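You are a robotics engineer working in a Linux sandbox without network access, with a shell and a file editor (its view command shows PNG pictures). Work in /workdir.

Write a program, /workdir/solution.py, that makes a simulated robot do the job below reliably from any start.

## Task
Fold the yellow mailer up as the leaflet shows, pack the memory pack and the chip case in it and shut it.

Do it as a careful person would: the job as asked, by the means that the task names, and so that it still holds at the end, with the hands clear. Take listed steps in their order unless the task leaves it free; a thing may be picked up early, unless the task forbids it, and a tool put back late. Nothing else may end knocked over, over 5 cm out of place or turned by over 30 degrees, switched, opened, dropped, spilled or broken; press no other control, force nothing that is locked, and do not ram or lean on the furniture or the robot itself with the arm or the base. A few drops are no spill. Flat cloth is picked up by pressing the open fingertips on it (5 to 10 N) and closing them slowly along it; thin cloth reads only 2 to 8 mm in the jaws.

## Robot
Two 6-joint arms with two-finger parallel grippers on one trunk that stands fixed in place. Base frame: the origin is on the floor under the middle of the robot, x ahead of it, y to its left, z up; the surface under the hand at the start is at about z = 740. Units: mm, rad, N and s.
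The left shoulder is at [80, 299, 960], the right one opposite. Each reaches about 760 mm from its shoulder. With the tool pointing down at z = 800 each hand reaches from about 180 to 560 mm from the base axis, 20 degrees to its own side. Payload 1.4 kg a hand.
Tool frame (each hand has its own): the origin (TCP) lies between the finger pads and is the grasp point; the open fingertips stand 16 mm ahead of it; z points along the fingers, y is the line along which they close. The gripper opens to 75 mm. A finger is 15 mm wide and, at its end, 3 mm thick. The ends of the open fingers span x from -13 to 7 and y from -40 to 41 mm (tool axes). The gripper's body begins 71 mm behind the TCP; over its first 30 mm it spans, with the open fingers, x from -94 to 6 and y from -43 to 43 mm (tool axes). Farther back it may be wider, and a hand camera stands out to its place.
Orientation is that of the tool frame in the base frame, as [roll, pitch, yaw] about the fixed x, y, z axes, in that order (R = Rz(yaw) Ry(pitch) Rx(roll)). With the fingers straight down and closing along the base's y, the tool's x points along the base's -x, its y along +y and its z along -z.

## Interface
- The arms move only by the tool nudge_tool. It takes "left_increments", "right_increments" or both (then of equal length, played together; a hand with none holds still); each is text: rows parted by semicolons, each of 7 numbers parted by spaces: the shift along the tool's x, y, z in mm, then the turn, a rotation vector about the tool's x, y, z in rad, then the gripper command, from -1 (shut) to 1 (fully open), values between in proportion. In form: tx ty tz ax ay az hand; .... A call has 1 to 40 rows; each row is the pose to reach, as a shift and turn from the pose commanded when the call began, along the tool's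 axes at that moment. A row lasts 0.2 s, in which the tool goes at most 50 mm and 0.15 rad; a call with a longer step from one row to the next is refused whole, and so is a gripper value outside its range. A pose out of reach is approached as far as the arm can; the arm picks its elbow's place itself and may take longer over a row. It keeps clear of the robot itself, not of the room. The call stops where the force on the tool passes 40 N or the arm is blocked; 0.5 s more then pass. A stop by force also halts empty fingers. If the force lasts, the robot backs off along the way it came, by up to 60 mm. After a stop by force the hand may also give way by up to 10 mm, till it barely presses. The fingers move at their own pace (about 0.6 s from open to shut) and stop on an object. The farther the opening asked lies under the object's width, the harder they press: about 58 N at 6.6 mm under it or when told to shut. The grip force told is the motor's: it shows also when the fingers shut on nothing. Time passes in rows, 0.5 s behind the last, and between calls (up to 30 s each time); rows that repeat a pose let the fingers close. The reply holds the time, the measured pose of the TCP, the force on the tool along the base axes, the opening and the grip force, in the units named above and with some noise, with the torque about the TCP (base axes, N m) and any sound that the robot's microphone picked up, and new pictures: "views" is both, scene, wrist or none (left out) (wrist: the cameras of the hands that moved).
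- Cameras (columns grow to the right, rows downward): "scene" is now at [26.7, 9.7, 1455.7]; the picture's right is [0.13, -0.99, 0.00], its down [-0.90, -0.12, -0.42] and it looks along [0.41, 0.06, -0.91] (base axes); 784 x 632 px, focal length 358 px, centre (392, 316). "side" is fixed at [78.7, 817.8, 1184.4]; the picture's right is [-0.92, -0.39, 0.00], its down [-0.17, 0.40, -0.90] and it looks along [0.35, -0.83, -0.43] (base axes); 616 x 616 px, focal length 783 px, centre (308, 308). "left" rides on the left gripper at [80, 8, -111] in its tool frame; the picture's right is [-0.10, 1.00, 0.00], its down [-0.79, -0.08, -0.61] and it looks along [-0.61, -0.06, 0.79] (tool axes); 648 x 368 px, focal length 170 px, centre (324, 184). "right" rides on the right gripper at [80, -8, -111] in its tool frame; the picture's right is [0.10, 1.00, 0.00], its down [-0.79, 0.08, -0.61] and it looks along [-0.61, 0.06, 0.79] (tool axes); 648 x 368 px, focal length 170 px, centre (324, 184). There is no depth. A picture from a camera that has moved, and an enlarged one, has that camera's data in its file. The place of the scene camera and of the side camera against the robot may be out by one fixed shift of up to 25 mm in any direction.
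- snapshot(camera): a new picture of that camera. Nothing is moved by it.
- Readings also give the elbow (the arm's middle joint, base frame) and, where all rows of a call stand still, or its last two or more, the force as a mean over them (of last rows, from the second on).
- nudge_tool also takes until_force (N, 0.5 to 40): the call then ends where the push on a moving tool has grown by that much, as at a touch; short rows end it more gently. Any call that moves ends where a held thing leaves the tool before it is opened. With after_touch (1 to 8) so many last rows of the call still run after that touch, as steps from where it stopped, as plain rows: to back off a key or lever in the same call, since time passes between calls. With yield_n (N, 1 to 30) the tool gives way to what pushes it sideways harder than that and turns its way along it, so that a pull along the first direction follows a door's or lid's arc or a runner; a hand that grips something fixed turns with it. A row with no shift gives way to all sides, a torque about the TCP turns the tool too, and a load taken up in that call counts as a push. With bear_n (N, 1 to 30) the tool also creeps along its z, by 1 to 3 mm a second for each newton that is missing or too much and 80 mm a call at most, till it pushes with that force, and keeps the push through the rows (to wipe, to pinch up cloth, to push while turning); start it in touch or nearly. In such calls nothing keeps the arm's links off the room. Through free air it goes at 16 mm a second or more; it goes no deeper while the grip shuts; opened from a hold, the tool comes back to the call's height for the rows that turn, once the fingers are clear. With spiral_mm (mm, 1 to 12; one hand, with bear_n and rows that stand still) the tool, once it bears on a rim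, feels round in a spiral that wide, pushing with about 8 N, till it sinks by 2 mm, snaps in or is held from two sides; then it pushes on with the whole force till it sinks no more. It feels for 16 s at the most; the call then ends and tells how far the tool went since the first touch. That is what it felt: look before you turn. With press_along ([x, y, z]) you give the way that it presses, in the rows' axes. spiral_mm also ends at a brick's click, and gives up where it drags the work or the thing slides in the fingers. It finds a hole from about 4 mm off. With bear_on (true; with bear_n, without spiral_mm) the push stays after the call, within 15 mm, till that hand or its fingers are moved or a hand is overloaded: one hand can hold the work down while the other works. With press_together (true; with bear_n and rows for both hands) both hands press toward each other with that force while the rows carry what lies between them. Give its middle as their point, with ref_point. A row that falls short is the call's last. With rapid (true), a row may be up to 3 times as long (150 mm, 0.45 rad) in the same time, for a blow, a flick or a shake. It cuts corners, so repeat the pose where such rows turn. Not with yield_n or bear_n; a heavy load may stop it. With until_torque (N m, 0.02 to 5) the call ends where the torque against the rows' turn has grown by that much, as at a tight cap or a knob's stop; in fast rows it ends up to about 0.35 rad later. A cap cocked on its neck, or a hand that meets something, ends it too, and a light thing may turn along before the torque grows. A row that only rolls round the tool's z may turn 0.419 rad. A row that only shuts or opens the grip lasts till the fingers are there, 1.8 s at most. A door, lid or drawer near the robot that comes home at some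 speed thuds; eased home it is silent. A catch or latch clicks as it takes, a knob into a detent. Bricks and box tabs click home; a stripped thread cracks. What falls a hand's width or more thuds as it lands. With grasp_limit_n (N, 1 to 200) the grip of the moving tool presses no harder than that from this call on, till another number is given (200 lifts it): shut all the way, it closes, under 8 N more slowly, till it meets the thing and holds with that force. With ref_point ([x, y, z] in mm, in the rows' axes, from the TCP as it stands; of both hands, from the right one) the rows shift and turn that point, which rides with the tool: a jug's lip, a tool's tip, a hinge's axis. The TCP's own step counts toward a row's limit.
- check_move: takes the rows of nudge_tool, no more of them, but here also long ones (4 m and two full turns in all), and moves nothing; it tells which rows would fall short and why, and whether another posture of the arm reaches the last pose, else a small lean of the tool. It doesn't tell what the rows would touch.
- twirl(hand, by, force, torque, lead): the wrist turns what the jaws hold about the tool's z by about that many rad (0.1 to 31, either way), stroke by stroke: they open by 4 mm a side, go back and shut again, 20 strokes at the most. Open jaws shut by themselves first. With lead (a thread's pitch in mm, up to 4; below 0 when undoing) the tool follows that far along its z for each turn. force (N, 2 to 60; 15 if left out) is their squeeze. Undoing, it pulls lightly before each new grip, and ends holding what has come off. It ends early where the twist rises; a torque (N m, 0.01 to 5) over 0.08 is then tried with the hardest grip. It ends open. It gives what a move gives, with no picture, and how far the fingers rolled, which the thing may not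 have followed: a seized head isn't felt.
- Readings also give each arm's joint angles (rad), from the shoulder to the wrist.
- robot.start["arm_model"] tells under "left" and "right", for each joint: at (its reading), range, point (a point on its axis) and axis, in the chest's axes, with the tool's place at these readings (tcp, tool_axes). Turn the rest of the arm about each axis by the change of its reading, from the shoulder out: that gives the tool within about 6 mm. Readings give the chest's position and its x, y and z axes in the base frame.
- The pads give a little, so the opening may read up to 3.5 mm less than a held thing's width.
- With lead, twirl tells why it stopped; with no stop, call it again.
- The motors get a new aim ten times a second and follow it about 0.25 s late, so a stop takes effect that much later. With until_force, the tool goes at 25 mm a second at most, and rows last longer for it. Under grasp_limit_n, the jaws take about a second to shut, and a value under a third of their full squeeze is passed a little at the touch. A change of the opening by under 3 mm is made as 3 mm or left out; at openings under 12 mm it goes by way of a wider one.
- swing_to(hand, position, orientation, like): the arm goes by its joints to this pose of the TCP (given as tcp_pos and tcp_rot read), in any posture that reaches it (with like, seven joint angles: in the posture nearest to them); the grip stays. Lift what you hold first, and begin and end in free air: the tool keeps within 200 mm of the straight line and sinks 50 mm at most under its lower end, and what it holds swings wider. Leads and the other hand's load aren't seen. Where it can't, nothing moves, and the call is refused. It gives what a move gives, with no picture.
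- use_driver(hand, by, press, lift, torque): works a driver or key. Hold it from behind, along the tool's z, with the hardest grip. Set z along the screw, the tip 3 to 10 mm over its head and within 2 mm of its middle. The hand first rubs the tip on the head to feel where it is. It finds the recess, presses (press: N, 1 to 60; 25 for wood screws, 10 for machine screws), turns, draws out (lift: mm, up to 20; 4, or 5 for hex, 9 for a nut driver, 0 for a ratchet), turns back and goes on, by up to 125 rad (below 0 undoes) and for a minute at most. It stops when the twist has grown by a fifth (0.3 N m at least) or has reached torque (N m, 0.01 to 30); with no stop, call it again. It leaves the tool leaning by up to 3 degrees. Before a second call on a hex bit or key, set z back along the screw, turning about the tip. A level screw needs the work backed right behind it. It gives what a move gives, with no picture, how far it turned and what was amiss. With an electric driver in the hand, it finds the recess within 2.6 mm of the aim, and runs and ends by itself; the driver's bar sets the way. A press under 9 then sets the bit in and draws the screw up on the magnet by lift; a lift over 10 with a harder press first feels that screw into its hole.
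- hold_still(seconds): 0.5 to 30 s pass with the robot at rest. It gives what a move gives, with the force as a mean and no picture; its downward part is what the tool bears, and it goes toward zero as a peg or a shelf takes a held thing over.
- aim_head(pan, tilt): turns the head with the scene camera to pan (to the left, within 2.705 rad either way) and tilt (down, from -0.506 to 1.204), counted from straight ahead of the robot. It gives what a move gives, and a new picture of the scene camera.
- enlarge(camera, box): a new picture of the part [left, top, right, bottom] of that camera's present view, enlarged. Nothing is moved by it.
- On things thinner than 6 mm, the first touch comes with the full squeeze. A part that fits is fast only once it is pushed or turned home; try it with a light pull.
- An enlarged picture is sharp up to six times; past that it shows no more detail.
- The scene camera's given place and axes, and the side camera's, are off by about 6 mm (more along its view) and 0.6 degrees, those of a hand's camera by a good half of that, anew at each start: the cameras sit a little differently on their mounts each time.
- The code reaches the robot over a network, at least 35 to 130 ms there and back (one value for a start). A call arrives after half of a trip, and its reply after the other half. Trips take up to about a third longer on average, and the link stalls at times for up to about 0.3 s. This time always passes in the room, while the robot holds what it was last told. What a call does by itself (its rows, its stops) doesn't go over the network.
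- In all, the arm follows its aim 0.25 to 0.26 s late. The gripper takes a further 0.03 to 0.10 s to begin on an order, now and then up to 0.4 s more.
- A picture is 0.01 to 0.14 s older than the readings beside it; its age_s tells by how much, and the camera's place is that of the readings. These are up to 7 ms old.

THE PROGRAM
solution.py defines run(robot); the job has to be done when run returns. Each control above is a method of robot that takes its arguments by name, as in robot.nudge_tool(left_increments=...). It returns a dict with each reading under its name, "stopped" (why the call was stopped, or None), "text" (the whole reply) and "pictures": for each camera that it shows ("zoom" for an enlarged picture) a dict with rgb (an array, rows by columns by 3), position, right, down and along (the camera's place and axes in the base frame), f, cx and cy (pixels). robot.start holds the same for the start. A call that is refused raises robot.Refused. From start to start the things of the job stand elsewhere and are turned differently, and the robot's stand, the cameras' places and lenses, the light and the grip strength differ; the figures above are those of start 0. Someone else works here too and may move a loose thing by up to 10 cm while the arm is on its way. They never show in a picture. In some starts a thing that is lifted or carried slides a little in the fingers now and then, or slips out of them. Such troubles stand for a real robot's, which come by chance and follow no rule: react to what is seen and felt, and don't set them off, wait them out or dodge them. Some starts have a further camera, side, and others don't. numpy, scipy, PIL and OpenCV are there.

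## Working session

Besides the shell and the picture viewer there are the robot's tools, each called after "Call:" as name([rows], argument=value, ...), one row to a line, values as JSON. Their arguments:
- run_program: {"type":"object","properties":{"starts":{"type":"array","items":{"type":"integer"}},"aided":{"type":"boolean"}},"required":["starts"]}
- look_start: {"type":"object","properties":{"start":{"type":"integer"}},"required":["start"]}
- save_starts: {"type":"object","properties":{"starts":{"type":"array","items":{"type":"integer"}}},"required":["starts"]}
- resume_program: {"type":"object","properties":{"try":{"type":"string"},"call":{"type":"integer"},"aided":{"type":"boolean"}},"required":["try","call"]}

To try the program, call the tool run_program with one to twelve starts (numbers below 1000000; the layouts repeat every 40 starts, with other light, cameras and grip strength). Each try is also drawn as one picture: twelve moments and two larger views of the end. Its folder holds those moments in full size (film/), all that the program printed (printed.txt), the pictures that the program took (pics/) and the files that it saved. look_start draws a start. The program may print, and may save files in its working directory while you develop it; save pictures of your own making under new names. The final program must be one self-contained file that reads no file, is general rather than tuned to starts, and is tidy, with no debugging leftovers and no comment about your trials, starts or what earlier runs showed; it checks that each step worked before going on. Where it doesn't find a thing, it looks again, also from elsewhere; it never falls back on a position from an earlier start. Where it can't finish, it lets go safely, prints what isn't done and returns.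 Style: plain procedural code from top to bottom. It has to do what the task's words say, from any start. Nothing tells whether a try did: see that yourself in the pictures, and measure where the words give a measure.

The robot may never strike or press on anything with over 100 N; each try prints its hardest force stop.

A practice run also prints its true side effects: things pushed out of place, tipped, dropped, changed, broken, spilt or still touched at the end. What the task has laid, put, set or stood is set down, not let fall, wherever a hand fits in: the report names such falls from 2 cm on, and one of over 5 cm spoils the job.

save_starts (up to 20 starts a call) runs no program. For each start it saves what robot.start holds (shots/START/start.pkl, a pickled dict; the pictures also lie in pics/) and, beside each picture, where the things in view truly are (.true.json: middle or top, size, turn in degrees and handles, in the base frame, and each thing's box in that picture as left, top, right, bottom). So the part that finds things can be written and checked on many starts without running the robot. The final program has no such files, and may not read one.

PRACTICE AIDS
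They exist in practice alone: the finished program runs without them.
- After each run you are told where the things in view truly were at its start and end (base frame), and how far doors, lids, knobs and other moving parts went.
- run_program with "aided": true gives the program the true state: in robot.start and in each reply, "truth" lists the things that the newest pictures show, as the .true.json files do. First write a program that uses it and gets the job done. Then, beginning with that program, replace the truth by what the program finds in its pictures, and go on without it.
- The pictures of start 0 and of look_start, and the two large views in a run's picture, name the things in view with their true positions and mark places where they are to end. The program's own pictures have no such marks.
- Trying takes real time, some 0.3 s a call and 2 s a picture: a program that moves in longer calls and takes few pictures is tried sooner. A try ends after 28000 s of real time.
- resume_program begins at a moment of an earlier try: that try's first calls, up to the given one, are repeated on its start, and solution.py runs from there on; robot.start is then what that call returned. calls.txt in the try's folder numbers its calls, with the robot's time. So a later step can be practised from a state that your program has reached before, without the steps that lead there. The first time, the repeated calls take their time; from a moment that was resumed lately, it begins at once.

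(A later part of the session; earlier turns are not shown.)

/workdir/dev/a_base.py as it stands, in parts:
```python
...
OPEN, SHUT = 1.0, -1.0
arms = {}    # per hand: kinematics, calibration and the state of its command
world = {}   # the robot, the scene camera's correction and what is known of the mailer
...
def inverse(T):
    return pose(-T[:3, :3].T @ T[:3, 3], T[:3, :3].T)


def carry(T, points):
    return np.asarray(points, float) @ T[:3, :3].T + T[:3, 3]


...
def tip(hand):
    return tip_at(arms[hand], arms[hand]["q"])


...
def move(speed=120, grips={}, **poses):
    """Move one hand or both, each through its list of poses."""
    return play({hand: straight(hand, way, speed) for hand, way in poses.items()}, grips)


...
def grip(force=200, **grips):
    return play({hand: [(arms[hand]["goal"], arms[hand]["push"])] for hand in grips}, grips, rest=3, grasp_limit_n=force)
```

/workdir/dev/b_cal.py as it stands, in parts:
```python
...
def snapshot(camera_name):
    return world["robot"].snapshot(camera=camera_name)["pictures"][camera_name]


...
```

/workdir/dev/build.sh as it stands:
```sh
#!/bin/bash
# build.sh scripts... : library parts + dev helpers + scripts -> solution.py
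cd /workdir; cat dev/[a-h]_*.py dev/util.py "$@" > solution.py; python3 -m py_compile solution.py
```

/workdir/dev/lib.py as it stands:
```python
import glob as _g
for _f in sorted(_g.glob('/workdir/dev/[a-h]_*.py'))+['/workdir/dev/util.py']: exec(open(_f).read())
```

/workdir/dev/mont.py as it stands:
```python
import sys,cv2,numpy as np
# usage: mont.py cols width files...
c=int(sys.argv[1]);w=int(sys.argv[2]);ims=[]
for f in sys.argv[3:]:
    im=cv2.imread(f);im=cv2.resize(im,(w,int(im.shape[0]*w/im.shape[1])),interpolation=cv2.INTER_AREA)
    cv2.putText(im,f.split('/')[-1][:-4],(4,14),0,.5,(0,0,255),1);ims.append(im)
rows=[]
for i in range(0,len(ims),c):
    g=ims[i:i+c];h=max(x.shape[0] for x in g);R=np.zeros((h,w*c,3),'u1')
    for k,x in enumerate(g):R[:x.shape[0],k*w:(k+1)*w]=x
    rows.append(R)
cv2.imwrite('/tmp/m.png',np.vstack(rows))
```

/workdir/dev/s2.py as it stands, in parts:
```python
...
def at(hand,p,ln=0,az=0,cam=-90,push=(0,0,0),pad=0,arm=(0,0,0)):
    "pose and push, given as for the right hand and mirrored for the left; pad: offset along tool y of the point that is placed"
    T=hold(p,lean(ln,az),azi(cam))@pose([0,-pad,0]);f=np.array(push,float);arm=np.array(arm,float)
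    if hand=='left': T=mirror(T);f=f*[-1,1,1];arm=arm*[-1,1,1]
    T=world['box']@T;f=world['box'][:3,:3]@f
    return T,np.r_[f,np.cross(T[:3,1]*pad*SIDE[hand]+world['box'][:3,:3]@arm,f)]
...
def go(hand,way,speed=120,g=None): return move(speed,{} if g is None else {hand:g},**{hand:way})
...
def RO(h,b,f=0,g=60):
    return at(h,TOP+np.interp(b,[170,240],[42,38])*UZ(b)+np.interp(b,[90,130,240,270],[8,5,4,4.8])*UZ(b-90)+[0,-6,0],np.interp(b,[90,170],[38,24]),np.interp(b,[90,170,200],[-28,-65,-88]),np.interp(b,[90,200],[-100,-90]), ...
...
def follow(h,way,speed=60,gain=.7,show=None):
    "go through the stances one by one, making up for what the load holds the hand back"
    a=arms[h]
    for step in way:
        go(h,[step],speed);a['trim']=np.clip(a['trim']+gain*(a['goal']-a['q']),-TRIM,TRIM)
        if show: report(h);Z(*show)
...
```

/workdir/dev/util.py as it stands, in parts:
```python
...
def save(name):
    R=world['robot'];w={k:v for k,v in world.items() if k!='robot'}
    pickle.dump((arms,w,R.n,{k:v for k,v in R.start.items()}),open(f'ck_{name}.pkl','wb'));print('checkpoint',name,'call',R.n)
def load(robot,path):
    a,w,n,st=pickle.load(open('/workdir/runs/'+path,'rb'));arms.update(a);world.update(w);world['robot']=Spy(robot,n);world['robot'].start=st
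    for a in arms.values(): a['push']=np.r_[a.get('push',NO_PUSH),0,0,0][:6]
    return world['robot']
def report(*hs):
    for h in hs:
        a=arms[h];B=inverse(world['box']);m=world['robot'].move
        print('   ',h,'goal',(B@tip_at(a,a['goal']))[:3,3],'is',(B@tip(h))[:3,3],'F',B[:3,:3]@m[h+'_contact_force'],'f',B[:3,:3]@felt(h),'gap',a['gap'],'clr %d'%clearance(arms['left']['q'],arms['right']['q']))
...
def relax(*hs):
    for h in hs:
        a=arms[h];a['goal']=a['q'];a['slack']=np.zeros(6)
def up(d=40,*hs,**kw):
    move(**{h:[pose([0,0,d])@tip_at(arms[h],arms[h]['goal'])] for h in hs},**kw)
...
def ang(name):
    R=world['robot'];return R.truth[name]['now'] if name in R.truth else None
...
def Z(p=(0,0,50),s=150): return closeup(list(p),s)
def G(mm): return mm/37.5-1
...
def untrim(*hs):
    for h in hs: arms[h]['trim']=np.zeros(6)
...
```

```bash
cd /workdir; cat dev/off.py dev/dry.py /tmp/t.py dev/zs.sh dev/p.sh; cat runs/063_start3/printed.txt | cut -c1-260; ls runs/063_start3/pics
```

```text
exec(open('/workdir/dev/lib.py').read())
class _R: pass
load(_R.__new__(_R) if 0 else type('r',(),dict(start={},Refused=Exception))(),'028_start3/ck_a.pkl')
world['box']=flat_pose(375,0,-np.pi/2)
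Q0=np.array([0.3,0.6,1.5,0.8,1.57,0.0])
def chk(left=None,right=None,gl=0,gr=0):
    q={h:joints_for(arms[h],T,Q0) for h,T in(('left',left),('right',right)) if T is not None}
    s=' '.join('%s:%s'%(h[0],'NO' if x is None else 'base%d j3=%.1f j6=%d'%(base_clear(h,x),x[2],np.degrees(x[5]))) for h,x in q.items())
    if len(q)==2 and all(x is not None for x in q.values()): s+=' clr %d'%clearance(q['left'],q['right'],gl,gr)
    return s
def cmdq(h,step):
    T,push,*_=step if isinstance(step,tuple) else (step,NO_PUSH);a=arms[h]
    q=joints_for(a,T,Q0)
    if q is None: return None
    F,J=joint_chain(a,q+a['offsets']);return q+J.T@np.r_[push[:3],push[3:]+np.cross(F[:3,:3]@TIP[:3,3],push[:3])]/STIFFNESS
def chkc(left,right,gl=0,gr=0):
    a,b=cmdq('left',left),cmdq('right',right)
    if a is None or b is None: return -99
    return int(clearance(a,b,gl,gr))
def bc(T,g,folds,hand='right',skip=(),zmin=0):
    h=hand_pts(hand,g);h=h[-h[:,2]>=zmin];P=carry(inverse(world['box'])@T,h[:,:3]);best=(P[:,2]+1.4-h[:,3]).min() if 'table' not in skip else 99
    for name,M in panel_poses(folds).items():
        if name in skip: continue
        p=carry(inverse(M),P);near=np.abs(p[:,2])-h[:,3]-1.4<best
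        if not near.any(): continue
        poly=np.array(PANELS[name][3],np.float32)
        d=np.array([max(0,-cv2.pointPolygonTest(poly,(float(a),float(b)),True)) for a,b in p[near,:2]])
        best=min(best,(np.hypot(d,p[near,2])-h[near,3]-1.4).min())
    return best
def reach(h,T,m=12):
    "margin of reach: elbow angle at the box shifted by m away, base clearance at the box shifted near"
    q=joints_for(arms[h],pose([m,0,0])@T,Q0);q2=joints_for(arms[h],pose([-m,0,0])@T,Q0)
    return None if q is None or q2 is None else (round(q[2],2),int(base_clear(h,q2)))
# dry run: exec after off.py and the scripts; checks reach and clearances along the paths
import inspect
LOG=[]
class Fake:
    n=0;truth={};start={'pictures':{}};Refused=Exception
    def hold_still(s,seconds): return {}
world['robot']=Fake()
FOLDS={};SKIP=['table']
def play(paths,grips={},rest=1,**o):
    count=max(len(p) for p in paths.values());worst=[999,999,9];near={}
    for h in paths: arms[h]['grip']=grips.get(h,arms[h]['grip'])
    for i in range(count):
        for h,p in paths.items():
            a=arms[h];q,push,*jw=p[min(i,len(p)-1)];a['grip']=jw[0] if jw else a['grip'];T,J=joint_chain(a,q+a['offsets'])
            a.update(goal=q,q=q,push=push,gap=2.5,command=q+J.T@np.r_[push[:3],push[3:]+np.cross(T[:3,:3]@TIP[:3,3],push[:3])]/STIFFNESS)
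            worst[1]=min(worst[1],base_clear(h,a['command']));worst[2]=min(worst[2],a['command'][2])
            if FOLDS:
                for x in boxclear(tip(h),(a['grip']+1)*37.5,FOLDS,h,6).split():
                    k,d=x.split(':');d=tuple(map(int,d.split('@')))
                    if d[0]<8 and k not in SKIP: near[k]=min(near.get(k,(99,0)),d)
        worst[0]=min(worst[0],clearance(arms['left']['command'],arms['right']['command']),clearance(arms['left']['q'],arms['right']['q'])+8)
    f=[x for x in inspect.stack() if x.function not in('play','move','pin','up','unpin','swing','grip','go','both')][0]
    if worst[0]<42 or worst[1]<22 or worst[2]<.55: print('  !',f.function,f.lineno,list(paths),'clr %d base %d j3 %.2f'%tuple(worst))
    if near: print('  near',f.function,f.lineno,near)
    LOG.append(count*.2+.9)
def _no(*a,**k): return None
Z=report=insist=settle=save=closeup=_no
def truebox(): return world['box']
def begin(x,y,yaw):
    world['box']=flat_pose(x,y,np.radians(yaw));LOG.clear()
    for h,s in zip(HANDS,(1,-1)):
        q=joints_for(arms[h],pose([330,250*s,900],np.diag([-1.,1,-1])),Q0);arms[h].update(q=q,goal=q,command=q,push=NO_PUSH,grip=SHUT)

def state(skip='',**k):
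    SKIP[1:]=[a+b for b in skip.split() for a in('','l','r')]
    for n,v in k.items():
        n=n.replace('_',' ')
        if n in PANELS: FOLDS[n]=v
        else: FOLDS['left '+n]=FOLDS['right '+n]=v
exec(open('/workdir/dev/off.py').read())
for f in('s1','s2','s3','dry'): exec(compile(open('/workdir/dev/%s.py'%f).read(),f,'exec'))
ZS=Z
for x,y,yaw in((397,-9,-47.5),):
    begin(x,y,yaw);lift_walls('right');overfold_back('right');overfold_front('right');print(sum(LOG))
print(boxclear(at('left',[140,-12,1.4],28,0,-90)[0],0,dict(front=146,back=146),'left',5))
#!/bin/bash
# zs.sh RUN from to [cols width]: montage of the zoom pictures number from..to (in order, 1-based, negative = from end)
cd /workdir; F=$(python3 -c "
import glob,sys
f=sorted(glob.glob('runs/$1*/pics/*_zoom.png'));print(' '.join(f[$2:$3]))")
python3 dev/mont.py ${4:-3} ${5:-420} $F
#!/bin/bash
# p.sh [from-pattern]: printed output of the newest run, without tiny angles
cd /workdir; d=$(ls -d runs/* | tail -1); echo $d
sed -n "/${1:-.}/,\$p" $d/printed.txt | sed -E 's/ [a-z]+=-?[012](\.[0-9])?\b//g; s/ [a-z]+=-?[012](\.[0-9])?\b//g; s/  +/ /g' | cut -c1-170
    left goal [-87.3  -6.  101.6] is [-82.6  -9.1 106.2] F [-3.3 -4.7 -0.5] f [ 1.6  0.7 -1.6] gap 0.0 clr 81
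  Z218 bw=83.3 fw=81.9 lbe=89 lfe=88.7 liw=6.4 llw=-1.2 low=86.6 lwt=15.7 lid=2.8 rbe=90.4 rfe=89 row=5.8
    left goal [-76.7  -6.7  95.4] is [-68.7  -5.8  97.6] F [-3.8 -5.8  1.6] f [ 0.4  0.3 -2.3] gap 11.6 clr 65
  Z220 bw=83.3 fw=81.9 lbe=90.1 lfe=90.1 liw=12.3 llw=-1.2 low=90.4 lwt=25.6 lid=2.8 rbe=90.4 rfe=89 row=5.8
    left goal [-73.9  -7.3  83. ] is [-74.   -5.6  82.6] F [-3.3 -3.7  2.7] f [ 0.2  0.4 -3.5] gap 29.6 clr 66
  Z222 bw=83.3 fw=81.9 lbe=91.5 lfe=91.1 liw=11.6 llw=-1.2 low=90.5 lwt=41 lid=2.8 rbe=90.4 rfe=89 row=5.8
    left goal [-80.3  -7.5  68.9] is [-83.4  -7.5  65.3] F [-3.  -4.7  2.6] f [-0.9 -0.4 -2.8] gap 48.3 clr 61
  Z224 bw=83.2 fw=81.8 lbe=89.2 lfe=88.6 liw=11.4 llw=-1.2 low=86 lwt=70.2 lid=2.8 rbe=90.4 rfe=89 row=5.8
    left goal [-84.2  -6.8  59.9] is [-90.1  -7.2  58. ] F [-3.5 -3.7  4.5] f [-1.7 -0.7 -3.5] gap 51.3 clr 59
  Z226 bw=83.2 fw=81.9 lbe=89.2 lfe=88.5 liw=13.6 llw=-1.2 low=80.9 lwt=87.1 rbe=90.4 rfe=88.9 row=5.8 rwt=8.9
    left goal [-83.7  -6.   53.2] is [-88.   -6.4  54.8] F [-3.1 -4.   6.5] f [-2.7 -0.1 -5. ] gap 48.5 clr 48
  Z228 bw=83.2 fw=82.3 lbe=89.2 lfe=94.2 liw=39.2 llw=-1.2 low=84.2 lwt=73.7 lid=2.8 rbe=90.4 rfe=88.9 row=5.8
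    left goal [-82.3  -6.   41.3] is [-99.9 -13.1  29.6] F [2.3 2.6 3.7] f [-2.5 -1.3 -1.4] gap 44.6 clr 44
  Z230 bw=83.3 fw=83.1 lbe=89.2 lfe=89.2 liw=82.1 llw=-1.2 low=88.9 lwt=84.1 rbe=90.4 rfe=88.9 row=5.8 rwt=8.9
    left goal [-81.   -6.   28.6] is [-93.5 -14.   23.7] F [-0.2 -0.6  3.5] f [-1.4 -0.3 -2.5] gap 33.8 clr 40
  Z232 bw=83.3 fw=83.1 lbe=89.2 lfe=89.2 liw=84.8 llw=-1.1 low=88.9 lwt=82.3 rbe=90.3 rfe=88.9 row=5.8 rwt=8.9
   call 233 ['stops so far: 1, the hardest at 40 N', 'stopped in row 1 (right hand): the force on the tool passed its limit at 40 N (the readings are from after the stop); the commanded pose is now the measured one']
Traceback (most recent call last):
  File "solution.py", line 823, in run
    follow(h,[RO(h,*x) for x in((100,42,2,0),(120,42,3,12),(140,40,3,30),(160,34,4,48),(180,28,5,50),(200,28,5,48,1),(220,32,5,44,2),(238,38,4,34,3),(255,45,3,22,4),(265,48,2,14,4))],show=(C,80));untrim(h);save('j')
    ~~~~~~^^^^^^^^^^^^^^^^^^^^^^^^^^^^^^^^^^^^^^^^^^^^^^^^^^^^^^^^^^^^^^^^^^^^^^^^^^^^^^^^^^^^^^^^^^^^^^^^^^^^^^^^^^^^^^^^^^^^^^^^^^^^^^^^^^^^^^^^^^^^^^^^^^^^^^^^^^^^^^^^^^^^^^^^^^^^^^^^^^^^^^^^^
  File "solution.py", line 758, in follow
    go(h,[step],speed);a['trim']=np.clip(a['trim']+gain*(a['goal']-a['q']),-TRIM,TRIM)
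    ~~^^^^^^^^^^^^^^^^
  File "solution.py", line 695, in go
    def go(hand,way,speed=120,g=None): return move(speed,{} if g is None else {hand:g},**{hand:way})
                                              ~~~~^^^^^^^^^^^^^^^^^^^^^^^^^^^^^^^^^^^^^^^^^^^^^^^^^^
  File "solution.py", line 241, in move
    return play({hand: straight(hand, way, speed) for hand, way in poses.items()}, grips)
  File "solution.py", line 213, in play
    raise Trouble("the arm was stopped: %s" % reply["stopped"])
<run_path>.Trouble: the arm was stopped: stopped in row 1 (right hand): the force on the tool passed its limit at 40 N (the readings are from after the stop); the commanded pose is now the measured one
255_zoom.json
255_zoom.png
257_zoom.json
257_zoom.png
259_zoom.json
259_zoom.png
261_zoom.json
261_zoom.png
263_zoom.json
263_zoom.png
265_zoom.json
265_zoom.png
267_zoom.json
267_zoom.png
269_zoom.json
269_zoom.png
271_zoom.json
271_zoom.png
```

```bash
cd /workdir; dev/zs.sh 063 2 9 4 380; ls start0/pics
```

```text
000_left.json
000_left.png
000_right.json
000_right.png
000_scene.json
000_scene.png
000_side.json
000_side.png
```

View /tmp/m.png

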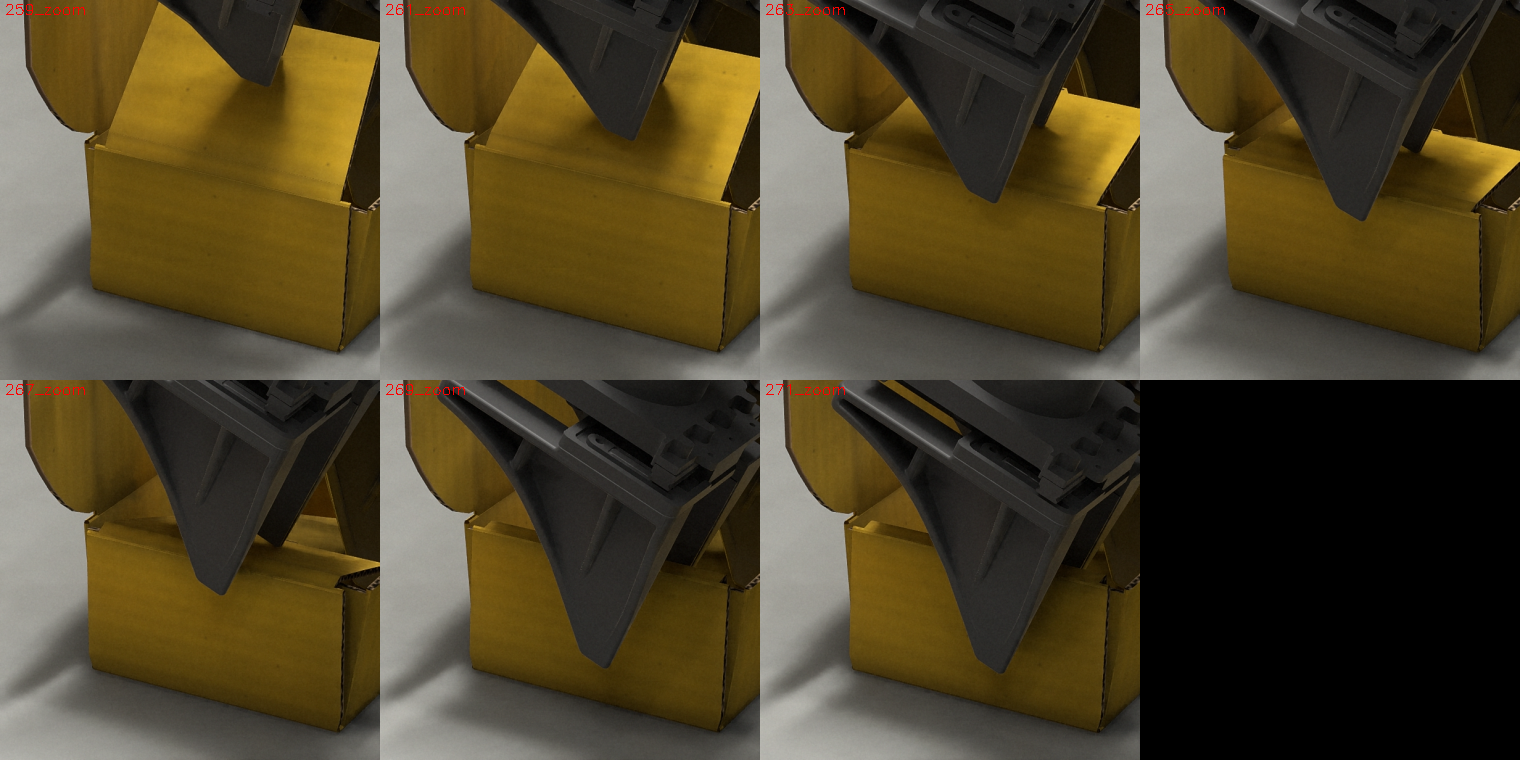

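```bash
cd /workdir; ls runs/063_start3; tail -8 runs/063_start3/calls.txt | cut -c1-420
```

```text
calls.txt
film
film.png
pics
printed.txt
solution.py
226 382.8 s enlarge
227 384.0 s nudge_tool
228 384.1 s enlarge
229 385.1 s nudge_tool
230 385.1 s enlarge
231 386.3 s nudge_tool
232 386.4 s enlarge
233 387.2 s nudge_tool
```

```bash
cd /workdir; cat > dev/x2.py <<'E'
def run(robot):
    robot=load(robot,'062_start3/ck_j0.pkl');h='left';o='right';C=[-70,0,40]
    go(o,[at(o,[25,-15,1.4],28,-40,-60,(0,0,-11))],30);report(o)
    follow(h,[RO(h,*x) for x in((100,42,2,0),(120,42,3,12),(140,40,3,30),(160,34,4,48),(180,28,5,50),(200,28,5,48,1),(220,32,4,44,2))]);report(h,o);Z(C,80);untrim(h);save('j')
    S=lambda f,z=16:at(h,[87.4,-6,z],22,-90,-90,(0,0,-f))+(G(40),)
    go(h,[S(0)],50);report(h,o);Z(C,80);r=grip(15,**{h:SHUT});print(r['text']);print(r.keys());report(h,o);Z(C,80);save('k')
    r=grip(40,**{h:SHUT});report(h,o);Z(C,80)
    grip(**{h:G(35)});Z(C,80);up(70,h);Z()
E
dev/build.sh dev/s1.py dev/s2.py dev/s3.py dev/x2.py
```

```text
(no output)
```

Call:
resume_program(try="062_start3", call=216, aided=true)

```text
start 3: the program ran to its end; ended at 395 s after 19 calls; force stops 0; side effects: mailer is still touched; picture: runs/064_start3/film.png
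truly, at the start (base frame, mm): yellow mailer middle [456.0, -36.0, 741.0], turned -83.0 degrees; memory pack middle [476.0, 263.0, 748.0], turned 97.0 degrees; yellow mailer inside top [460.0, -35.0, 743.0], turned -83.0 degrees; chip case middle [499.0, -374.0, 748.0], turned 36.0 degrees; yellow mailer left inner wall middle [434.0, 148.0, 741.0], turned to -0.0 degrees (shut 90.0, open 0.0); yellow mailer right inner wall middle [479.0, -220.0, 741.0], turned to -0.0 degrees (shut 90.0, open 0.0)
truly, at the end (base frame, mm): yellow mailer middle [383.0, 0.0, 741.0], turned -88.0 degrees; memory pack middle [472.0, 275.0, 748.0], turned 95.0 degrees; yellow mailer inside top [387.0, 0.0, 743.0], turned -88.0 degrees; chip case middle [499.0, -374.0, 748.0], turned 36.0 degrees; yellow mailer left inner wall middle [379.0, 100.0, 805.0], turned to 57.3 degrees (shut 90.0, open 0.0); yellow mailer front wall middle [328.0, -2.0, 770.0], turned to 81.9 degrees (shut 90.0, open 0.0); yellow mailer right front ear middle [353.0, -89.0, 772.0], turned to 88.9 degrees (shut 90.0, open 0.0); yellow mailer left wall top middle [379.0, 127.0, 791.0], turned to 49.2 degrees (shut 90.0, open 0.0); yellow mailer right back ear middle [419.0, -86.0, 772.0], turned to 90.3 degrees (shut 90.0, open 0.0); yellow mailer left front ear middle [347.0, 87.0, 772.0], turned to 88.1 degrees (shut 90.0, open 0.0); yellow mailer left lid wing middle [442.0, 103.0, 850.0], turned to -1.1 degrees (shut 90.0, open 0.0); yellow mailer back wall middle [438.0, 2.0, 771.0], turned to 83.2 degrees (shut 90.0, open 0.0); yellow mailer left outer wall middle [379.0, 109.0, 764.0], turned to 50.6 degrees (shut 90.0, open 0.0); yellow mailer left back ear middle [412.0, 89.0, 772.0], turned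 to 88.9 degrees (shut 90.0, open 0.0); yellow mailer right outer wall middle [387.0, -120.0, 744.0], turned to 5.8 degrees (shut 90.0, open 0.0); yellow mailer lid middle [445.0, 2.0, 850.0], turned to 2.8 degrees (shut 90.0, open 0.0)
truly, parts that move: yellow mailer left inner wall turns from 90 (shut) to 0 (open) degrees: -0 at the start, -0 to 110.9 on the way, 57.3 at the end; yellow mailer right inner wall turns from 90 (shut) to 0 (open) degrees: -0 at the start, -0 to -0 on the way, -0 at the end; yellow mailer front wall turns from 90 (shut) to 0 (open) degrees: 81.9 at the start, 81.8 to 83 on the way, 81.9 at the end; yellow mailer right front ear turns from 90 (shut) to 0 (open) degrees: 89 at the start, 88.9 to 89 on the way, 88.9 at the end; yellow mailer left wall top turns from 90 (shut) to 0 (open) degrees: 16.4 at the start, 15.5 to 88.6 on the way, 49.2 at the end; yellow mailer right back ear turns from 90 (shut) to 0 (open) degrees: 90.4 at the start, 90.3 to 90.4 on the way, 90.3 at the end; yellow mailer left lid wing turns from 90 (shut) to 0 (open) degrees: -1.2 at the start, -1.2 to -1.1 on the way, -1.1 at the end; yellow mailer back wall turns from 90 (shut) to 0 (open) degrees: 83.3 at the start, 83.2 to 83.3 on the way, 83.2 at the end
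 [ 25.  -15.    1.4] is [ 27.3 -15.5   2.9] F [ 1.4 -0.8 18.4] f [ -1.7   1.  -14.9] gap 0.0 clr 41
  Z227 bw=83.2 fw=83 lbe=89.2 lfe=89.2 liw=65.7 llw=-1.1 low=88.5 lwt=87.2 rbe=90.3 rfe=88.9 row=5.8 rwt=8.9
clock: 390.2
left_tcp_pos: [372.3, 90.6, 767.9]
left_tcp_rot: [-3.108, 0.3, -3.063]
left_contact_force: [-4.7, 1.8, 4.0]
left_mean force: [-5.06, 1.77, 3.39]
left_moment: [-0.18, -0.12, 0.08]
left_finger_gap: 20.9
left_finger_force: 10.0
left_joint angles: [0.592, 0.571, 0.0, 1.986, 0.326, 1.73, 0.644]
left_elbow: [195.1, 209.0, 1182.0]
right_tcp_pos: [365.2, -34.9, 757.0]
right_tcp_rot: [2.939, 0.415, -2.726]
right_contact_force: [-0.4, -1.0, 18.2]
right_mean force: [-0.44, -1.91, 17.99]
right_moment: [-0.05, 0.01, 0.09]
right_finger_gap: 0.0
right_finger_force: 44.9
right_joint angles: [0.649, 0.602, 0.0, 2.042, 0.049, 1.468, 0.215]
right_elbow: [194.9, -197.0, 1176.8]
left joints allow a turn about the tool's z of: [1.047, -1.396]
chest position: [-0.4, -0.1, 960.1]
chest axes: [[1.0, 0.0, 0.0003], [0.0, 1.0, 0.0], [-0.0003, 0.0, 1.0]]
head pan, tilt: [-0.002, 1.1]
dict_keys(['stopped', 'text', 'clock', 'left_tcp_pos', 'left_tcp_rot', 'left_contact_force', 'left_mean force', 'left_moment', 'left_finger_gap', 'left_finger_force', 'left_joint angles', 'left_elbow', 'right_tcp_pos', 'right_tcp_rot', 'right_contact_force', 'right_mean force', 'right_moment', 'right_finger_gap', 'right_finger_force', 'right_joint angles', 'right_elbow', "left joints allow a turn about the tool's z of", 'chest position', 'chest axes', 'head pan, tilt', 'truth', 'pictures'])
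    left goal [-87.4  -6.   16. ] is [-83.3  -4.2  16.8] F [-2.  -4.6  4. ] f [-0.4  0.4 -0.9] gap 20.9 clr 42
    right goal [ 25.  -15.    1.4] is [ 27.2 -15.4   2.9] F [ 1.  -0.4 18.2] f [ -1.6   0.9 -14.7] gap 0.0 clr 42
  Z229 bw=83.2 fw=82.9 lbe=89.4 lfe=90.1 liw=79.9 llw=-1.1 low=89.4 lwt=85.1 rbe=90.3 rfe=88.9 row=5.8 rwt=8.9
checkpoint k call 229
    left goal [-87.4  -6.   16. ] is [-88.1  -4.9  16.7] F [-2.9 -3.6  4.4] f [ 0.4  0.6 -1.5] gap 8.6 clr 44
    right goal [ 25.  -15.    1.4] is [ 27.2 -15.3   2.9] F [ 1.5 -0.6 18.3] f [ -1.6   0.9 -14.7] gap 0.0 clr 44
  Z231 bw=83.2 fw=82.4 lbe=89.5 lfe=89.5 liw=110.9 llw=-1.1 low=90 lwt=69.1 rbe=90.3 rfe=88.9 row=5.8 rwt=8.9
  Z233 bw=83.2 fw=82.3 lbe=89.2 lfe=89.2 liw=92.7 llw=-1.1 low=88.6 lwt=68.8 rbe=90.3 rfe=88.9 row=5.8 rwt=8.9
  Z235 bw=83.2 fw=81.9 lbe=88.9 lfe=88.1 liw=57.3 llw=-1.1 low=50.6 lwt=49.2 lid=2.8 rbe=90.3 rfe=88.9 row=5.8
```

```bash
cd /workdir; cat > dev/x2.py <<'E'
def run(robot):
    robot=load(robot,'064_start3/ck_k.pkl');h='left';o='right';C=[-80,0,40]
    S=lambda f,z=16:at(h,[87.4,-6,z],22,-90,-90,(0,0,-f))
    for lim in(20,25,30):
        r=grip(lim,**{h:SHUT});print(lim,r['left_finger_force']);report(h);Z(C,60)
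        if arms[h]['gap']<11: break
    for f in(8,14,20,26):
        go(h,[S(f)],30);report(h);Z(C,60)
    relax(h);go(h,[tip(h)])
    grip(**{h:G(35)});Z(C,60);up(70,h);Z()
E
dev/build.sh dev/s1.py dev/s2.py dev/s3.py dev/x2.py
```

```text
(no output)
```

Call:
resume_program(try="064_start3", call=229, aided=true)

```text
start 3: the program ran to its end; ended at 404 s after 17 calls; force stops 0; side effects: mailer is still touched; picture: runs/065_start3/film.png
truly, at the start (base frame, mm): yellow mailer middle [456.0, -36.0, 741.0], turned -83.0 degrees; memory pack middle [476.0, 263.0, 748.0], turned 97.0 degrees; yellow mailer inside top [460.0, -35.0, 743.0], turned -83.0 degrees; chip case middle [499.0, -374.0, 748.0], turned 36.0 degrees; yellow mailer left inner wall middle [434.0, 148.0, 741.0], turned to -0.0 degrees (shut 90.0, open 0.0); yellow mailer right inner wall middle [479.0, -220.0, 741.0], turned to -0.0 degrees (shut 90.0, open 0.0)
truly, at the end (base frame, mm): yellow mailer middle [383.0, 0.0, 741.0], turned -88.0 degrees; memory pack middle [472.0, 275.0, 748.0], turned 95.0 degrees; yellow mailer inside top [387.0, 0.0, 743.0], turned -88.0 degrees; chip case middle [499.0, -374.0, 748.0], turned 36.0 degrees; yellow mailer left inner wall middle [380.0, 99.0, 802.0], turned to 65.1 degrees (shut 90.0, open 0.0); yellow mailer front wall middle [328.0, -2.0, 770.0], turned to 81.9 degrees (shut 90.0, open 0.0); yellow mailer right front ear middle [353.0, -89.0, 772.0], turned to 88.9 degrees (shut 90.0, open 0.0); yellow mailer left wall top middle [379.0, 127.0, 791.0], turned to 48.0 degrees (shut 90.0, open 0.0); yellow mailer left front ear middle [347.0, 87.0, 772.0], turned to 87.0 degrees (shut 90.0, open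 0.0); yellow mailer right back ear middle [419.0, -86.0, 772.0], turned to 90.3 degrees (shut 90.0, open 0.0); yellow mailer left outer wall middle [379.0, 109.0, 765.0], turned to 51.4 degrees (shut 90.0, open 0.0); yellow mailer back wall middle [438.0, 2.0, 771.0], turned to 83.2 degrees (shut 90.0, open 0.0); yellow mailer left lid wing middle [442.0, 103.0, 850.0], turned to -1.1 degrees (shut 90.0, open 0.0); yellow mailer left back ear middle [413.0, 89.0, 772.0], turned to 88.6 degrees (shut 90.0, open 0.0); yellow mailer right outer wall middle [387.0, -120.0, 744.0], turned to 5.8 degrees (shut 90.0, open 0.0); yellow mailer right wall top middle [389.0, -153.0, 748.0], turned to 8.9 degrees (shut 90.0, open 0.0)
truly, parts that move: yellow mailer left inner wall turns from 90 (shut) to 0 (open) degrees: -0 at the start, -0 to 110.9 on the way, 65.1 at the end; yellow mailer right inner wall turns from 90 (shut) to 0 (open) degrees: -0 at the start, -0 to -0 on the way, -0 at the end; yellow mailer front wall turns from 90 (shut) to 0 (open) degrees: 81.9 at the start, 81.8 to 83 on the way, 81.9 at the end; yellow mailer right front ear turns from 90 (shut) to 0 (open) degrees: 89 at the start, 88.9 to 89 on the way, 88.9 at the end; yellow mailer left wall top turns from 90 (shut) to 0 (open) degrees: 16.4 at the start, 15.5 to 88.6 on the way, 48 at the end; yellow mailer right back ear turns from 90 (shut) to 0 (open) degrees: 90.4 at the start, 90.3 to 90.4 on the way, 90.3 at the end; yellow mailer left lid wing turns from 90 (shut) to 0 (open) degrees: -1.2 at the start, -1.2 to -1.1 on the way, -1.1 at the end; yellow mailer back wall turns from 90 (shut) to 0 (open) degrees: 83.3 at the start, 83.2 to 83.3 on the way, 83.2 at the end
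20 13.0
    left goal [-87.4  -6.   16. ] is [-85.1  -4.5  16.9] F [-2.  -4.   5.4] f [-0.2  0.5 -1.1] gap 16.1 clr 43
  Z231 bw=83.2 fw=82.6 lbe=90 lfe=90 liw=97.2 llw=-1.1 low=90.4 lwt=73.2 rbe=90.3 rfe=88.9 row=5.8 rwt=8.9
25 40.2
    left goal [-87.4  -6.   16. ] is [-88.5  -4.4  16.6] F [-2.7 -3.4  3.4] f [ 0.5  0.5 -1.4] gap 8.6 clr 44
  Z233 bw=83.2 fw=82.5 lbe=89.5 lfe=89.5 liw=110.9 llw=-1.1 low=90 lwt=69.2 rbe=90.3 rfe=88.9 row=5.8 rwt=8.9
    left goal [-87.4  -6.   16. ] is [-89.5  -5.   16.2] F [-3.  -3.7 11. ] f [ 0.6  0.5 -9.3] gap 8.6 clr 44
  Z235 bw=83.2 fw=82.5 lbe=89.5 lfe=89.5 liw=110.9 llw=-1.1 low=90 lwt=69.2 rbe=90.3 rfe=88.9 row=5.8 rwt=8.9
    left goal [-87.4  -6.   16. ] is [-90.4  -5.2  15.6] F [-0.7 -1.6 17.4] f [  0.6   0.3 -15. ] gap 8.6 clr 45
  Z237 bw=83.2 fw=82.5 lbe=89.5 lfe=89.5 liw=110.8 llw=-1.1 low=90 lwt=69.2 rbe=90.3 rfe=88.9 row=5.8 rwt=8.9
    left goal [-87.4  -6.   16. ] is [-90.6  -6.3  15.4] F [-2.5 -2.5 23.6] f [  0.6   0.4 -21.2] gap 8.6 clr 44
  Z239 bw=83.2 fw=82.5 lbe=89.5 lfe=89.5 liw=110.8 llw=-1.1 low=90 lwt=69.2 rbe=90.3 rfe=88.9 row=5.8 rwt=8.9
    left goal [-87.4  -6.   16. ] is [-94.5 -10.6  10.3] F [-2.6 -2.7 27.8] f [  0.3  -0.3 -25. ] gap 8.6 clr 45
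  Z241 bw=83.2 fw=82.5 lbe=89.5 lfe=89.5 liw=110.8 llw=-1.1 low=90 lwt=69.3 rbe=90.3 rfe=88.9 row=5.8 rwt=8.9
  Z244 bw=83.2 fw=82.4 lbe=89.2 lfe=89.2 liw=96.5 llw=-1.1 low=88.8 lwt=68.2 rbe=90.3 rfe=88.9 row=5.8 rwt=8.9
  Z246 bw=83.2 fw=81.9 lbe=88.6 lfe=87 liw=65.1 llw=-1.1 low=51.4 lwt=48 rbe=90.3 rfe=88.9 row=5.8 rwt=8.9
```

```bash
cd /workdir; dev/p.sh | head -30
```

```text
runs/065_start3
20 13.0
 left goal [-87.4 -6. 16. ] is [-85.1 -4.5 16.9] F [-2. -4. 5.4] f [-0.2 0.5 -1.1] gap 16.1 clr 43
 Z231 bw=83.2 fw=82.6 lbe=90 lfe=90 liw=97.2 low=90.4 lwt=73.2 rbe=90.3 rfe=88.9 row=5.8 rwt=8.9
25 40.2
 left goal [-87.4 -6. 16. ] is [-88.5 -4.4 16.6] F [-2.7 -3.4 3.4] f [ 0.5 0.5 -1.4] gap 8.6 clr 44
 Z233 bw=83.2 fw=82.5 lbe=89.5 lfe=89.5 liw=110.9 low=90 lwt=69.2 rbe=90.3 rfe=88.9 row=5.8 rwt=8.9
 left goal [-87.4 -6. 16. ] is [-89.5 -5. 16.2] F [-3. -3.7 11. ] f [ 0.6 0.5 -9.3] gap 8.6 clr 44
 Z235 bw=83.2 fw=82.5 lbe=89.5 lfe=89.5 liw=110.9 low=90 lwt=69.2 rbe=90.3 rfe=88.9 row=5.8 rwt=8.9
 left goal [-87.4 -6. 16. ] is [-90.4 -5.2 15.6] F [-0.7 -1.6 17.4] f [ 0.6 0.3 -15. ] gap 8.6 clr 45
 Z237 bw=83.2 fw=82.5 lbe=89.5 lfe=89.5 liw=110.8 low=90 lwt=69.2 rbe=90.3 rfe=88.9 row=5.8 rwt=8.9
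 left goal [-87.4 -6. 16. ] is [-90.6 -6.3 15.4] F [-2.5 -2.5 23.6] f [ 0.6 0.4 -21.2] gap 8.6 clr 44
 Z239 bw=83.2 fw=82.5 lbe=89.5 lfe=89.5 liw=110.8 low=90 lwt=69.2 rbe=90.3 rfe=88.9 row=5.8 rwt=8.9
 left goal [-87.4 -6. 16. ] is [-94.5 -10.6 10.3] F [-2.6 -2.7 27.8] f [ 0.3 -0.3 -25. ] gap 8.6 clr 45
 Z241 bw=83.2 fw=82.5 lbe=89.5 lfe=89.5 liw=110.8 low=90 lwt=69.3 rbe=90.3 rfe=88.9 row=5.8 rwt=8.9
 Z244 bw=83.2 fw=82.4 lbe=89.2 lfe=89.2 liw=96.5 low=88.8 lwt=68.2 rbe=90.3 rfe=88.9 row=5.8 rwt=8.9
 Z246 bw=83.2 fw=81.9 lbe=88.6 lfe=87 liw=65.1 low=51.4 lwt=48 rbe=90.3 rfe=88.9 row=5.8 rwt=8.9
```

```bash
cd /workdir; cat > dev/x2.py <<'E'
def run(robot):
    robot=load(robot,'064_start3/ck_k.pkl');h='left';o='right';C=[-80,0,40]
    S=lambda f,z=16:at(h,[87.4,-6,z],22,-90,-90,(0,0,-f))
    r=grip(30,**{h:SHUT});print(r['left_finger_force']);report(h);Z(C,60)
    r=grip(6,**{h:SHUT});print(r['left_finger_force']);report(h);Z(C,60)
    go(h,[S(3,8)],30);print(robot.move['left_finger_force']);report(h);Z(C,60)
    go(h,[S(-2,22)],30);report(h);Z(C,60)
    r=grip(12,**{h:G(7.5)});print(r['left_finger_force']);report(h);Z(C,60)
    go(h,[S(6,10)],30);print(robot.move['left_finger_force']);report(h);Z(C,60)
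    relax(h);go(h,[tip(h)])
    grip(**{h:G(35)});Z(C,60);up(70,h);Z()
E
dev/build.sh dev/s1.py dev/s2.py dev/s3.py dev/x2.py
```

```text
(no output)
```

Call:
resume_program(try="064_start3", call=229, aided=true)

```text
start 3: the program ran to its end; ended at 403 s after 17 calls; force stops 0; side effects: mailer is still touched; picture: runs/066_start3/film.png
truly, at the start (base frame, mm): yellow mailer middle [456.0, -36.0, 741.0], turned -83.0 degrees; memory pack middle [476.0, 263.0, 748.0], turned 97.0 degrees; yellow mailer inside top [460.0, -35.0, 743.0], turned -83.0 degrees; chip case middle [499.0, -374.0, 748.0], turned 36.0 degrees; yellow mailer left inner wall middle [434.0, 148.0, 741.0], turned to -0.0 degrees (shut 90.0, open 0.0); yellow mailer right inner wall middle [479.0, -220.0, 741.0], turned to -0.0 degrees (shut 90.0, open 0.0)
truly, at the end (base frame, mm): yellow mailer middle [383.0, 0.0, 741.0], turned -88.0 degrees; memory pack middle [472.0, 275.0, 748.0], turned 95.0 degrees; yellow mailer inside top [387.0, 0.0, 743.0], turned -88.0 degrees; chip case middle [499.0, -374.0, 748.0], turned 36.0 degrees; yellow mailer left inner wall middle [380.0, 99.0, 801.0], turned to 65.6 degrees (shut 90.0, open 0.0); yellow mailer front wall middle [328.0, -2.0, 770.0], turned to 81.9 degrees (shut 90.0, open 0.0); yellow mailer right front ear middle [353.0, -89.0, 772.0], turned to 88.9 degrees (shut 90.0, open 0.0); yellow mailer left wall top middle [379.0, 127.0, 791.0], turned to 48.6 degrees (shut 90.0, open 0.0); yellow mailer right back ear middle [419.0, -86.0, 772.0], turned to 90.3 degrees (shut 90.0, open 0.0); yellow mailer left front ear middle [347.0, 87.0, 772.0], turned to 87.7 degrees (shut 90.0, open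 0.0); yellow mailer left lid wing middle [442.0, 103.0, 850.0], turned to -1.1 degrees (shut 90.0, open 0.0); yellow mailer back wall middle [438.0, 2.0, 771.0], turned to 83.2 degrees (shut 90.0, open 0.0); yellow mailer left outer wall middle [379.0, 109.0, 765.0], turned to 51.4 degrees (shut 90.0, open 0.0); yellow mailer left back ear middle [413.0, 89.0, 772.0], turned to 88.8 degrees (shut 90.0, open 0.0); yellow mailer right outer wall middle [387.0, -120.0, 744.0], turned to 5.8 degrees (shut 90.0, open 0.0); yellow mailer lid middle [445.0, 2.0, 850.0], turned to 2.8 degrees (shut 90.0, open 0.0)
truly, parts that move: yellow mailer left inner wall turns from 90 (shut) to 0 (open) degrees: -0 at the start, -0 to 111.2 on the way, 65.6 at the end; yellow mailer right inner wall turns from 90 (shut) to 0 (open) degrees: -0 at the start, -0 to -0 on the way, -0 at the end; yellow mailer left outer wall turns from 90 (shut) to 0 (open) degrees: 89.4 at the start, 51.4 to 90 on the way, 51.4 at the end; yellow mailer left front ear turns from 90 (shut) to 0 (open) degrees: 90.1 at the start, 87.7 to 90.1 on the way, 87.7 at the end; yellow mailer left wall top turns from 90 (shut) to 0 (open) degrees: 85.1 at the start, 48.6 to 85.1 on the way, 48.6 at the end; yellow mailer left back ear turns from 90 (shut) to 0 (open) degrees: 89.4 at the start, 88.8 to 89.5 on the way, 88.8 at the end; yellow mailer front wall turns from 90 (shut) to 0 (open) degrees: 82.9 at the start, 81.9 to 82.9 on the way, 81.9 at the end; yellow mailer right front ear turns from 90 (shut) to 0 (open) degrees: 88.9 at the start, 88.9 to 88.9 on the way, 88.9 at the end
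38.1
    left goal [-87.4  -6.   16. ] is [-88.2  -5.   16.8] F [-3.1 -5.5  4.3] f [ 0.4  0.5 -1.6] gap 8.6 clr 44
  Z231 bw=83.2 fw=82.4 lbe=89.5 lfe=89.5 liw=111.2 llw=-1.1 low=90 lwt=68.8 rbe=90.3 rfe=88.9 row=5.8 rwt=8.9
37.6
    left goal [-87.4  -6.   16. ] is [-88.2  -4.9  16.8] F [-3.4 -4.9  4.4] f [ 0.4  0.5 -1.6] gap 8.6 clr 44
  Z233 bw=83.2 fw=82.4 lbe=89.5 lfe=89.5 liw=111.2 llw=-1.1 low=90 lwt=68.8 rbe=90.3 rfe=88.9 row=5.8 rwt=8.9
37.5
    left goal [-87.4  -6.    8. ] is [-89.3  -4.8  16.1] F [ 0.8  0.5 15.6] f [  1.4   2.3 -10.5] gap 8.6 clr 44
  Z235 bw=83.2 fw=82.4 lbe=89.5 lfe=89.5 liw=111.2 llw=-1.1 low=90 lwt=68.9 rbe=90.3 rfe=88.9 row=5.8 rwt=8.9
    left goal [-87.4  -6.   22. ] is [-88.5  -4.2  17.4] F [  3.7   3.1 -10.6] f [-0.6 -1.8  7.6] gap 8.6 clr 45
  Z237 bw=83.2 fw=82.4 lbe=89.5 lfe=89.5 liw=111.2 llw=-1.1 low=90 lwt=68.9 rbe=90.3 rfe=88.9 row=5.8 rwt=8.9
38.1
    left goal [-87.4  -6.   22. ] is [-88.5  -4.2  17.5] F [ 2.7  3.1 -9.9] f [-0.6 -1.8  7.5] gap 8.6 clr 45
  Z239 bw=83.2 fw=82.4 lbe=89.5 lfe=89.5 liw=111.2 llw=-1.1 low=90 lwt=68.8 rbe=90.3 rfe=88.9 row=5.8 rwt=8.9
37.8
    left goal [-87.4  -6.   10. ] is [-90.1  -4.7  16. ] F [ 0.8  0.5 16.6] f [  1.2   1.7 -11.9] gap 8.6 clr 45
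  Z241 bw=83.2 fw=82.4 lbe=89.5 lfe=89.5 liw=111.2 llw=-1.1 low=90 lwt=68.8 rbe=90.3 rfe=88.9 row=5.8 rwt=8.9
  Z244 bw=83.2 fw=82.4 lbe=89.2 lfe=89.2 liw=96.7 llw=-1.1 low=88.8 lwt=67.8 rbe=90.3 rfe=88.9 row=5.8 rwt=8.9
  Z246 bw=83.2 fw=81.9 lbe=88.8 lfe=87.7 liw=65.6 llw=-1.1 low=51.4 lwt=48.6 lid=2.8 rbe=90.3 rfe=88.9 row=5.8
```

```bash
cd /workdir; cat > dev/x2.py <<'E'
def run(robot):
    robot=load(robot,'064_start3/ck_k.pkl');h='left';o='right';C=[-80,0,40]
    S=lambda f,z=16:at(h,[87.4,-6,z],22,-90,-90,(0,0,-f))
    def show():
        robot.truth={};robot.snapshot(camera='side');print('  F',robot.move['left_finger_force'],'gap',arms[h]['gap'],'z %.1f'%carry(inverse(world['box']),tip(h)[:3,3])[2],[ang('left '+n) for n in('outer wall','wall top','inner wall')])
    for g in(10,8.5,7):
        print(g);r=grip(**{h:G(g)});show()
        go(h,[S(-4,20)],30);show()
        go(h,[S(5,10)],30);show()
        go(h,[S(0,14)],30)
    relax(h);go(h,[tip(h)])
    grip(**{h:G(35)});Z(C,60);up(70,h);Z()
E
dev/build.sh dev/s1.py dev/s2.py dev/s3.py dev/x2.py
```

```text
(no output)
```

Call:
resume_program(try="064_start3", call=229, aided=true)

```text
start 3: the program ran to its end; ended at 415 s after 30 calls; force stops 0; side effects: mailer lid is still touched; picture: runs/067_start3/film.png
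truly, at the start (base frame, mm): yellow mailer middle [456.0, -36.0, 741.0], turned -83.0 degrees; memory pack middle [476.0, 263.0, 748.0], turned 97.0 degrees; yellow mailer inside top [460.0, -35.0, 743.0], turned -83.0 degrees; chip case middle [499.0, -374.0, 748.0], turned 36.0 degrees; yellow mailer left inner wall middle [434.0, 148.0, 741.0], turned to -0.0 degrees (shut 90.0, open 0.0); yellow mailer right inner wall middle [479.0, -220.0, 741.0], turned to -0.0 degrees (shut 90.0, open 0.0)
truly, at the end (base frame, mm): yellow mailer middle [387.0, 5.0, 742.0], turned -88.0 degrees; memory pack middle [472.0, 275.0, 748.0], turned 95.0 degrees; yellow mailer inside top [391.0, 5.0, 743.0], turned -88.0 degrees; chip case middle [499.0, -374.0, 748.0], turned 36.0 degrees; yellow mailer left wall top middle [384.0, 92.0, 801.0], turned to 79.5 degrees (shut 90.0, open 0.0); yellow mailer front wall middle [334.0, 3.0, 771.0], turned to 88.2 degrees (shut 90.0, open 0.0); yellow mailer right front ear middle [360.0, -84.0, 770.0], turned to 88.8 degrees (shut 90.0, open 0.0); yellow mailer left inner wall middle [384.0, 89.0, 773.0], turned to 99.7 degrees (shut 90.0, open 0.0); yellow mailer left front ear middle [354.0, 91.0, 770.0], turned to 89.4 degrees (shut 90.0, open 0.0); yellow mailer left outer wall middle [384.0, 96.0, 771.0], turned to 89.6 degrees (shut 90.0, open 0.0); yellow mailer right back ear middle [420.0, -82.0, 770.0], turned to 90.2 degrees (shut 90.0, open 0.0); yellow mailer left lid wing middle [439.0, 107.0, 851.0], turned to -1.1 degrees (shut 90.0, open 0.0); yellow mailer back wall middle [439.0, 6.0, 771.0], turned to 87.8 degrees (shut 90.0, open 0.0); yellow mailer right outer wall middle [391.0, -116.0, 744.0], turned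 to 5.5 degrees (shut 90.0, open 0.0); yellow mailer lid middle [442.0, 6.0, 850.0], turned to 0.9 degrees (shut 90.0, open 0.0); yellow mailer right wall top middle [392.0, -148.0, 748.0], turned to 8.9 degrees (shut 90.0, open 0.0)
truly, parts that move: yellow mailer left inner wall turns from 90 (shut) to 0 (open) degrees: -0 at the start, -0 to 108.9 on the way, 99.7 at the end; yellow mailer right inner wall turns from 90 (shut) to 0 (open) degrees: -0 at the start, -0 to -0 on the way, -0 at the end; yellow mailer left outer wall turns from 90 (shut) to 0 (open) degrees: 89.4 at the start, 89.4 to 90.2 on the way, 89.6 at the end; yellow mailer left front ear turns from 90 (shut) to 0 (open) degrees: 90.1 at the start, 89.4 to 90.1 on the way, 89.4 at the end; yellow mailer left wall top turns from 90 (shut) to 0 (open) degrees: 85.1 at the start, 69.5 to 85.1 on the way, 79.5 at the end; yellow mailer left back ear turns from 90 (shut) to 0 (open) degrees: 89.4 at the start, 89.4 to 89.7 on the way, 89.4 at the end; yellow mailer front wall turns from 90 (shut) to 0 (open) degrees: 82.9 at the start, 82.1 to 88.2 on the way, 88.2 at the end; yellow mailer right front ear turns from 90 (shut) to 0 (open) degrees: 88.9 at the start, 88.8 to 88.9 on the way, 88.8 at the end
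10
   call 230 ['stopped in row 2 (left hand): the held thing left the tool; the commanded pose is now the measured one']
   call 231 ['stopped in row 2 (left hand): the held thing left the tool; the commanded pose is now the measured one']
  F 2.8 gap 10.3 z 16.6 [89.8, 69.5, 108.9]
  F 2.9 gap 10.3 z 21.6 [89.8, 69.5, 108.9]
   call 236 ['heard: click', 'stopped in row 5 (left hand): the held thing left the tool; the commanded pose is now the measured one']
  F 0.6 gap 9.9 z 3.3 [89.6, 80.5, 99.5]
8.5
   call 240 ['stopped in row 3 (left hand): the held thing left the tool; the commanded pose is now the measured one']
  F 58.7 gap 8.6 z 9.7 [89.7, 80.1, 100.3]
  F 58.9 gap 8.6 z 15.9 [89.7, 79.5, 100.9]
  F 58.8 gap 8.4 z 5.5 [90.2, 80.7, 99.8]
7
  F 21.1 gap 8.9 z 10.7 [89.7, 80.4, 100.0]
  F 21.4 gap 9.1 z 17.2 [89.6, 79.8, 100.6]
  F 21.0 gap 8.9 z 5.5 [90.2, 80.1, 100.3]
  Z257 bw=87.7 fw=88.2 lfe=89.4 liw=99.7 llw=-1.1 low=89.6 lwt=79.5 lid=0.8 rbe=90.2 rfe=88.8 row=5.5 rwt=8.9
  Z259 bw=87.8 fw=88.2 lfe=89.4 liw=99.7 llw=-1.1 low=89.6 lwt=79.5 lid=0.9 rbe=90.2 rfe=88.8 row=5.5 rwt=8.9
```

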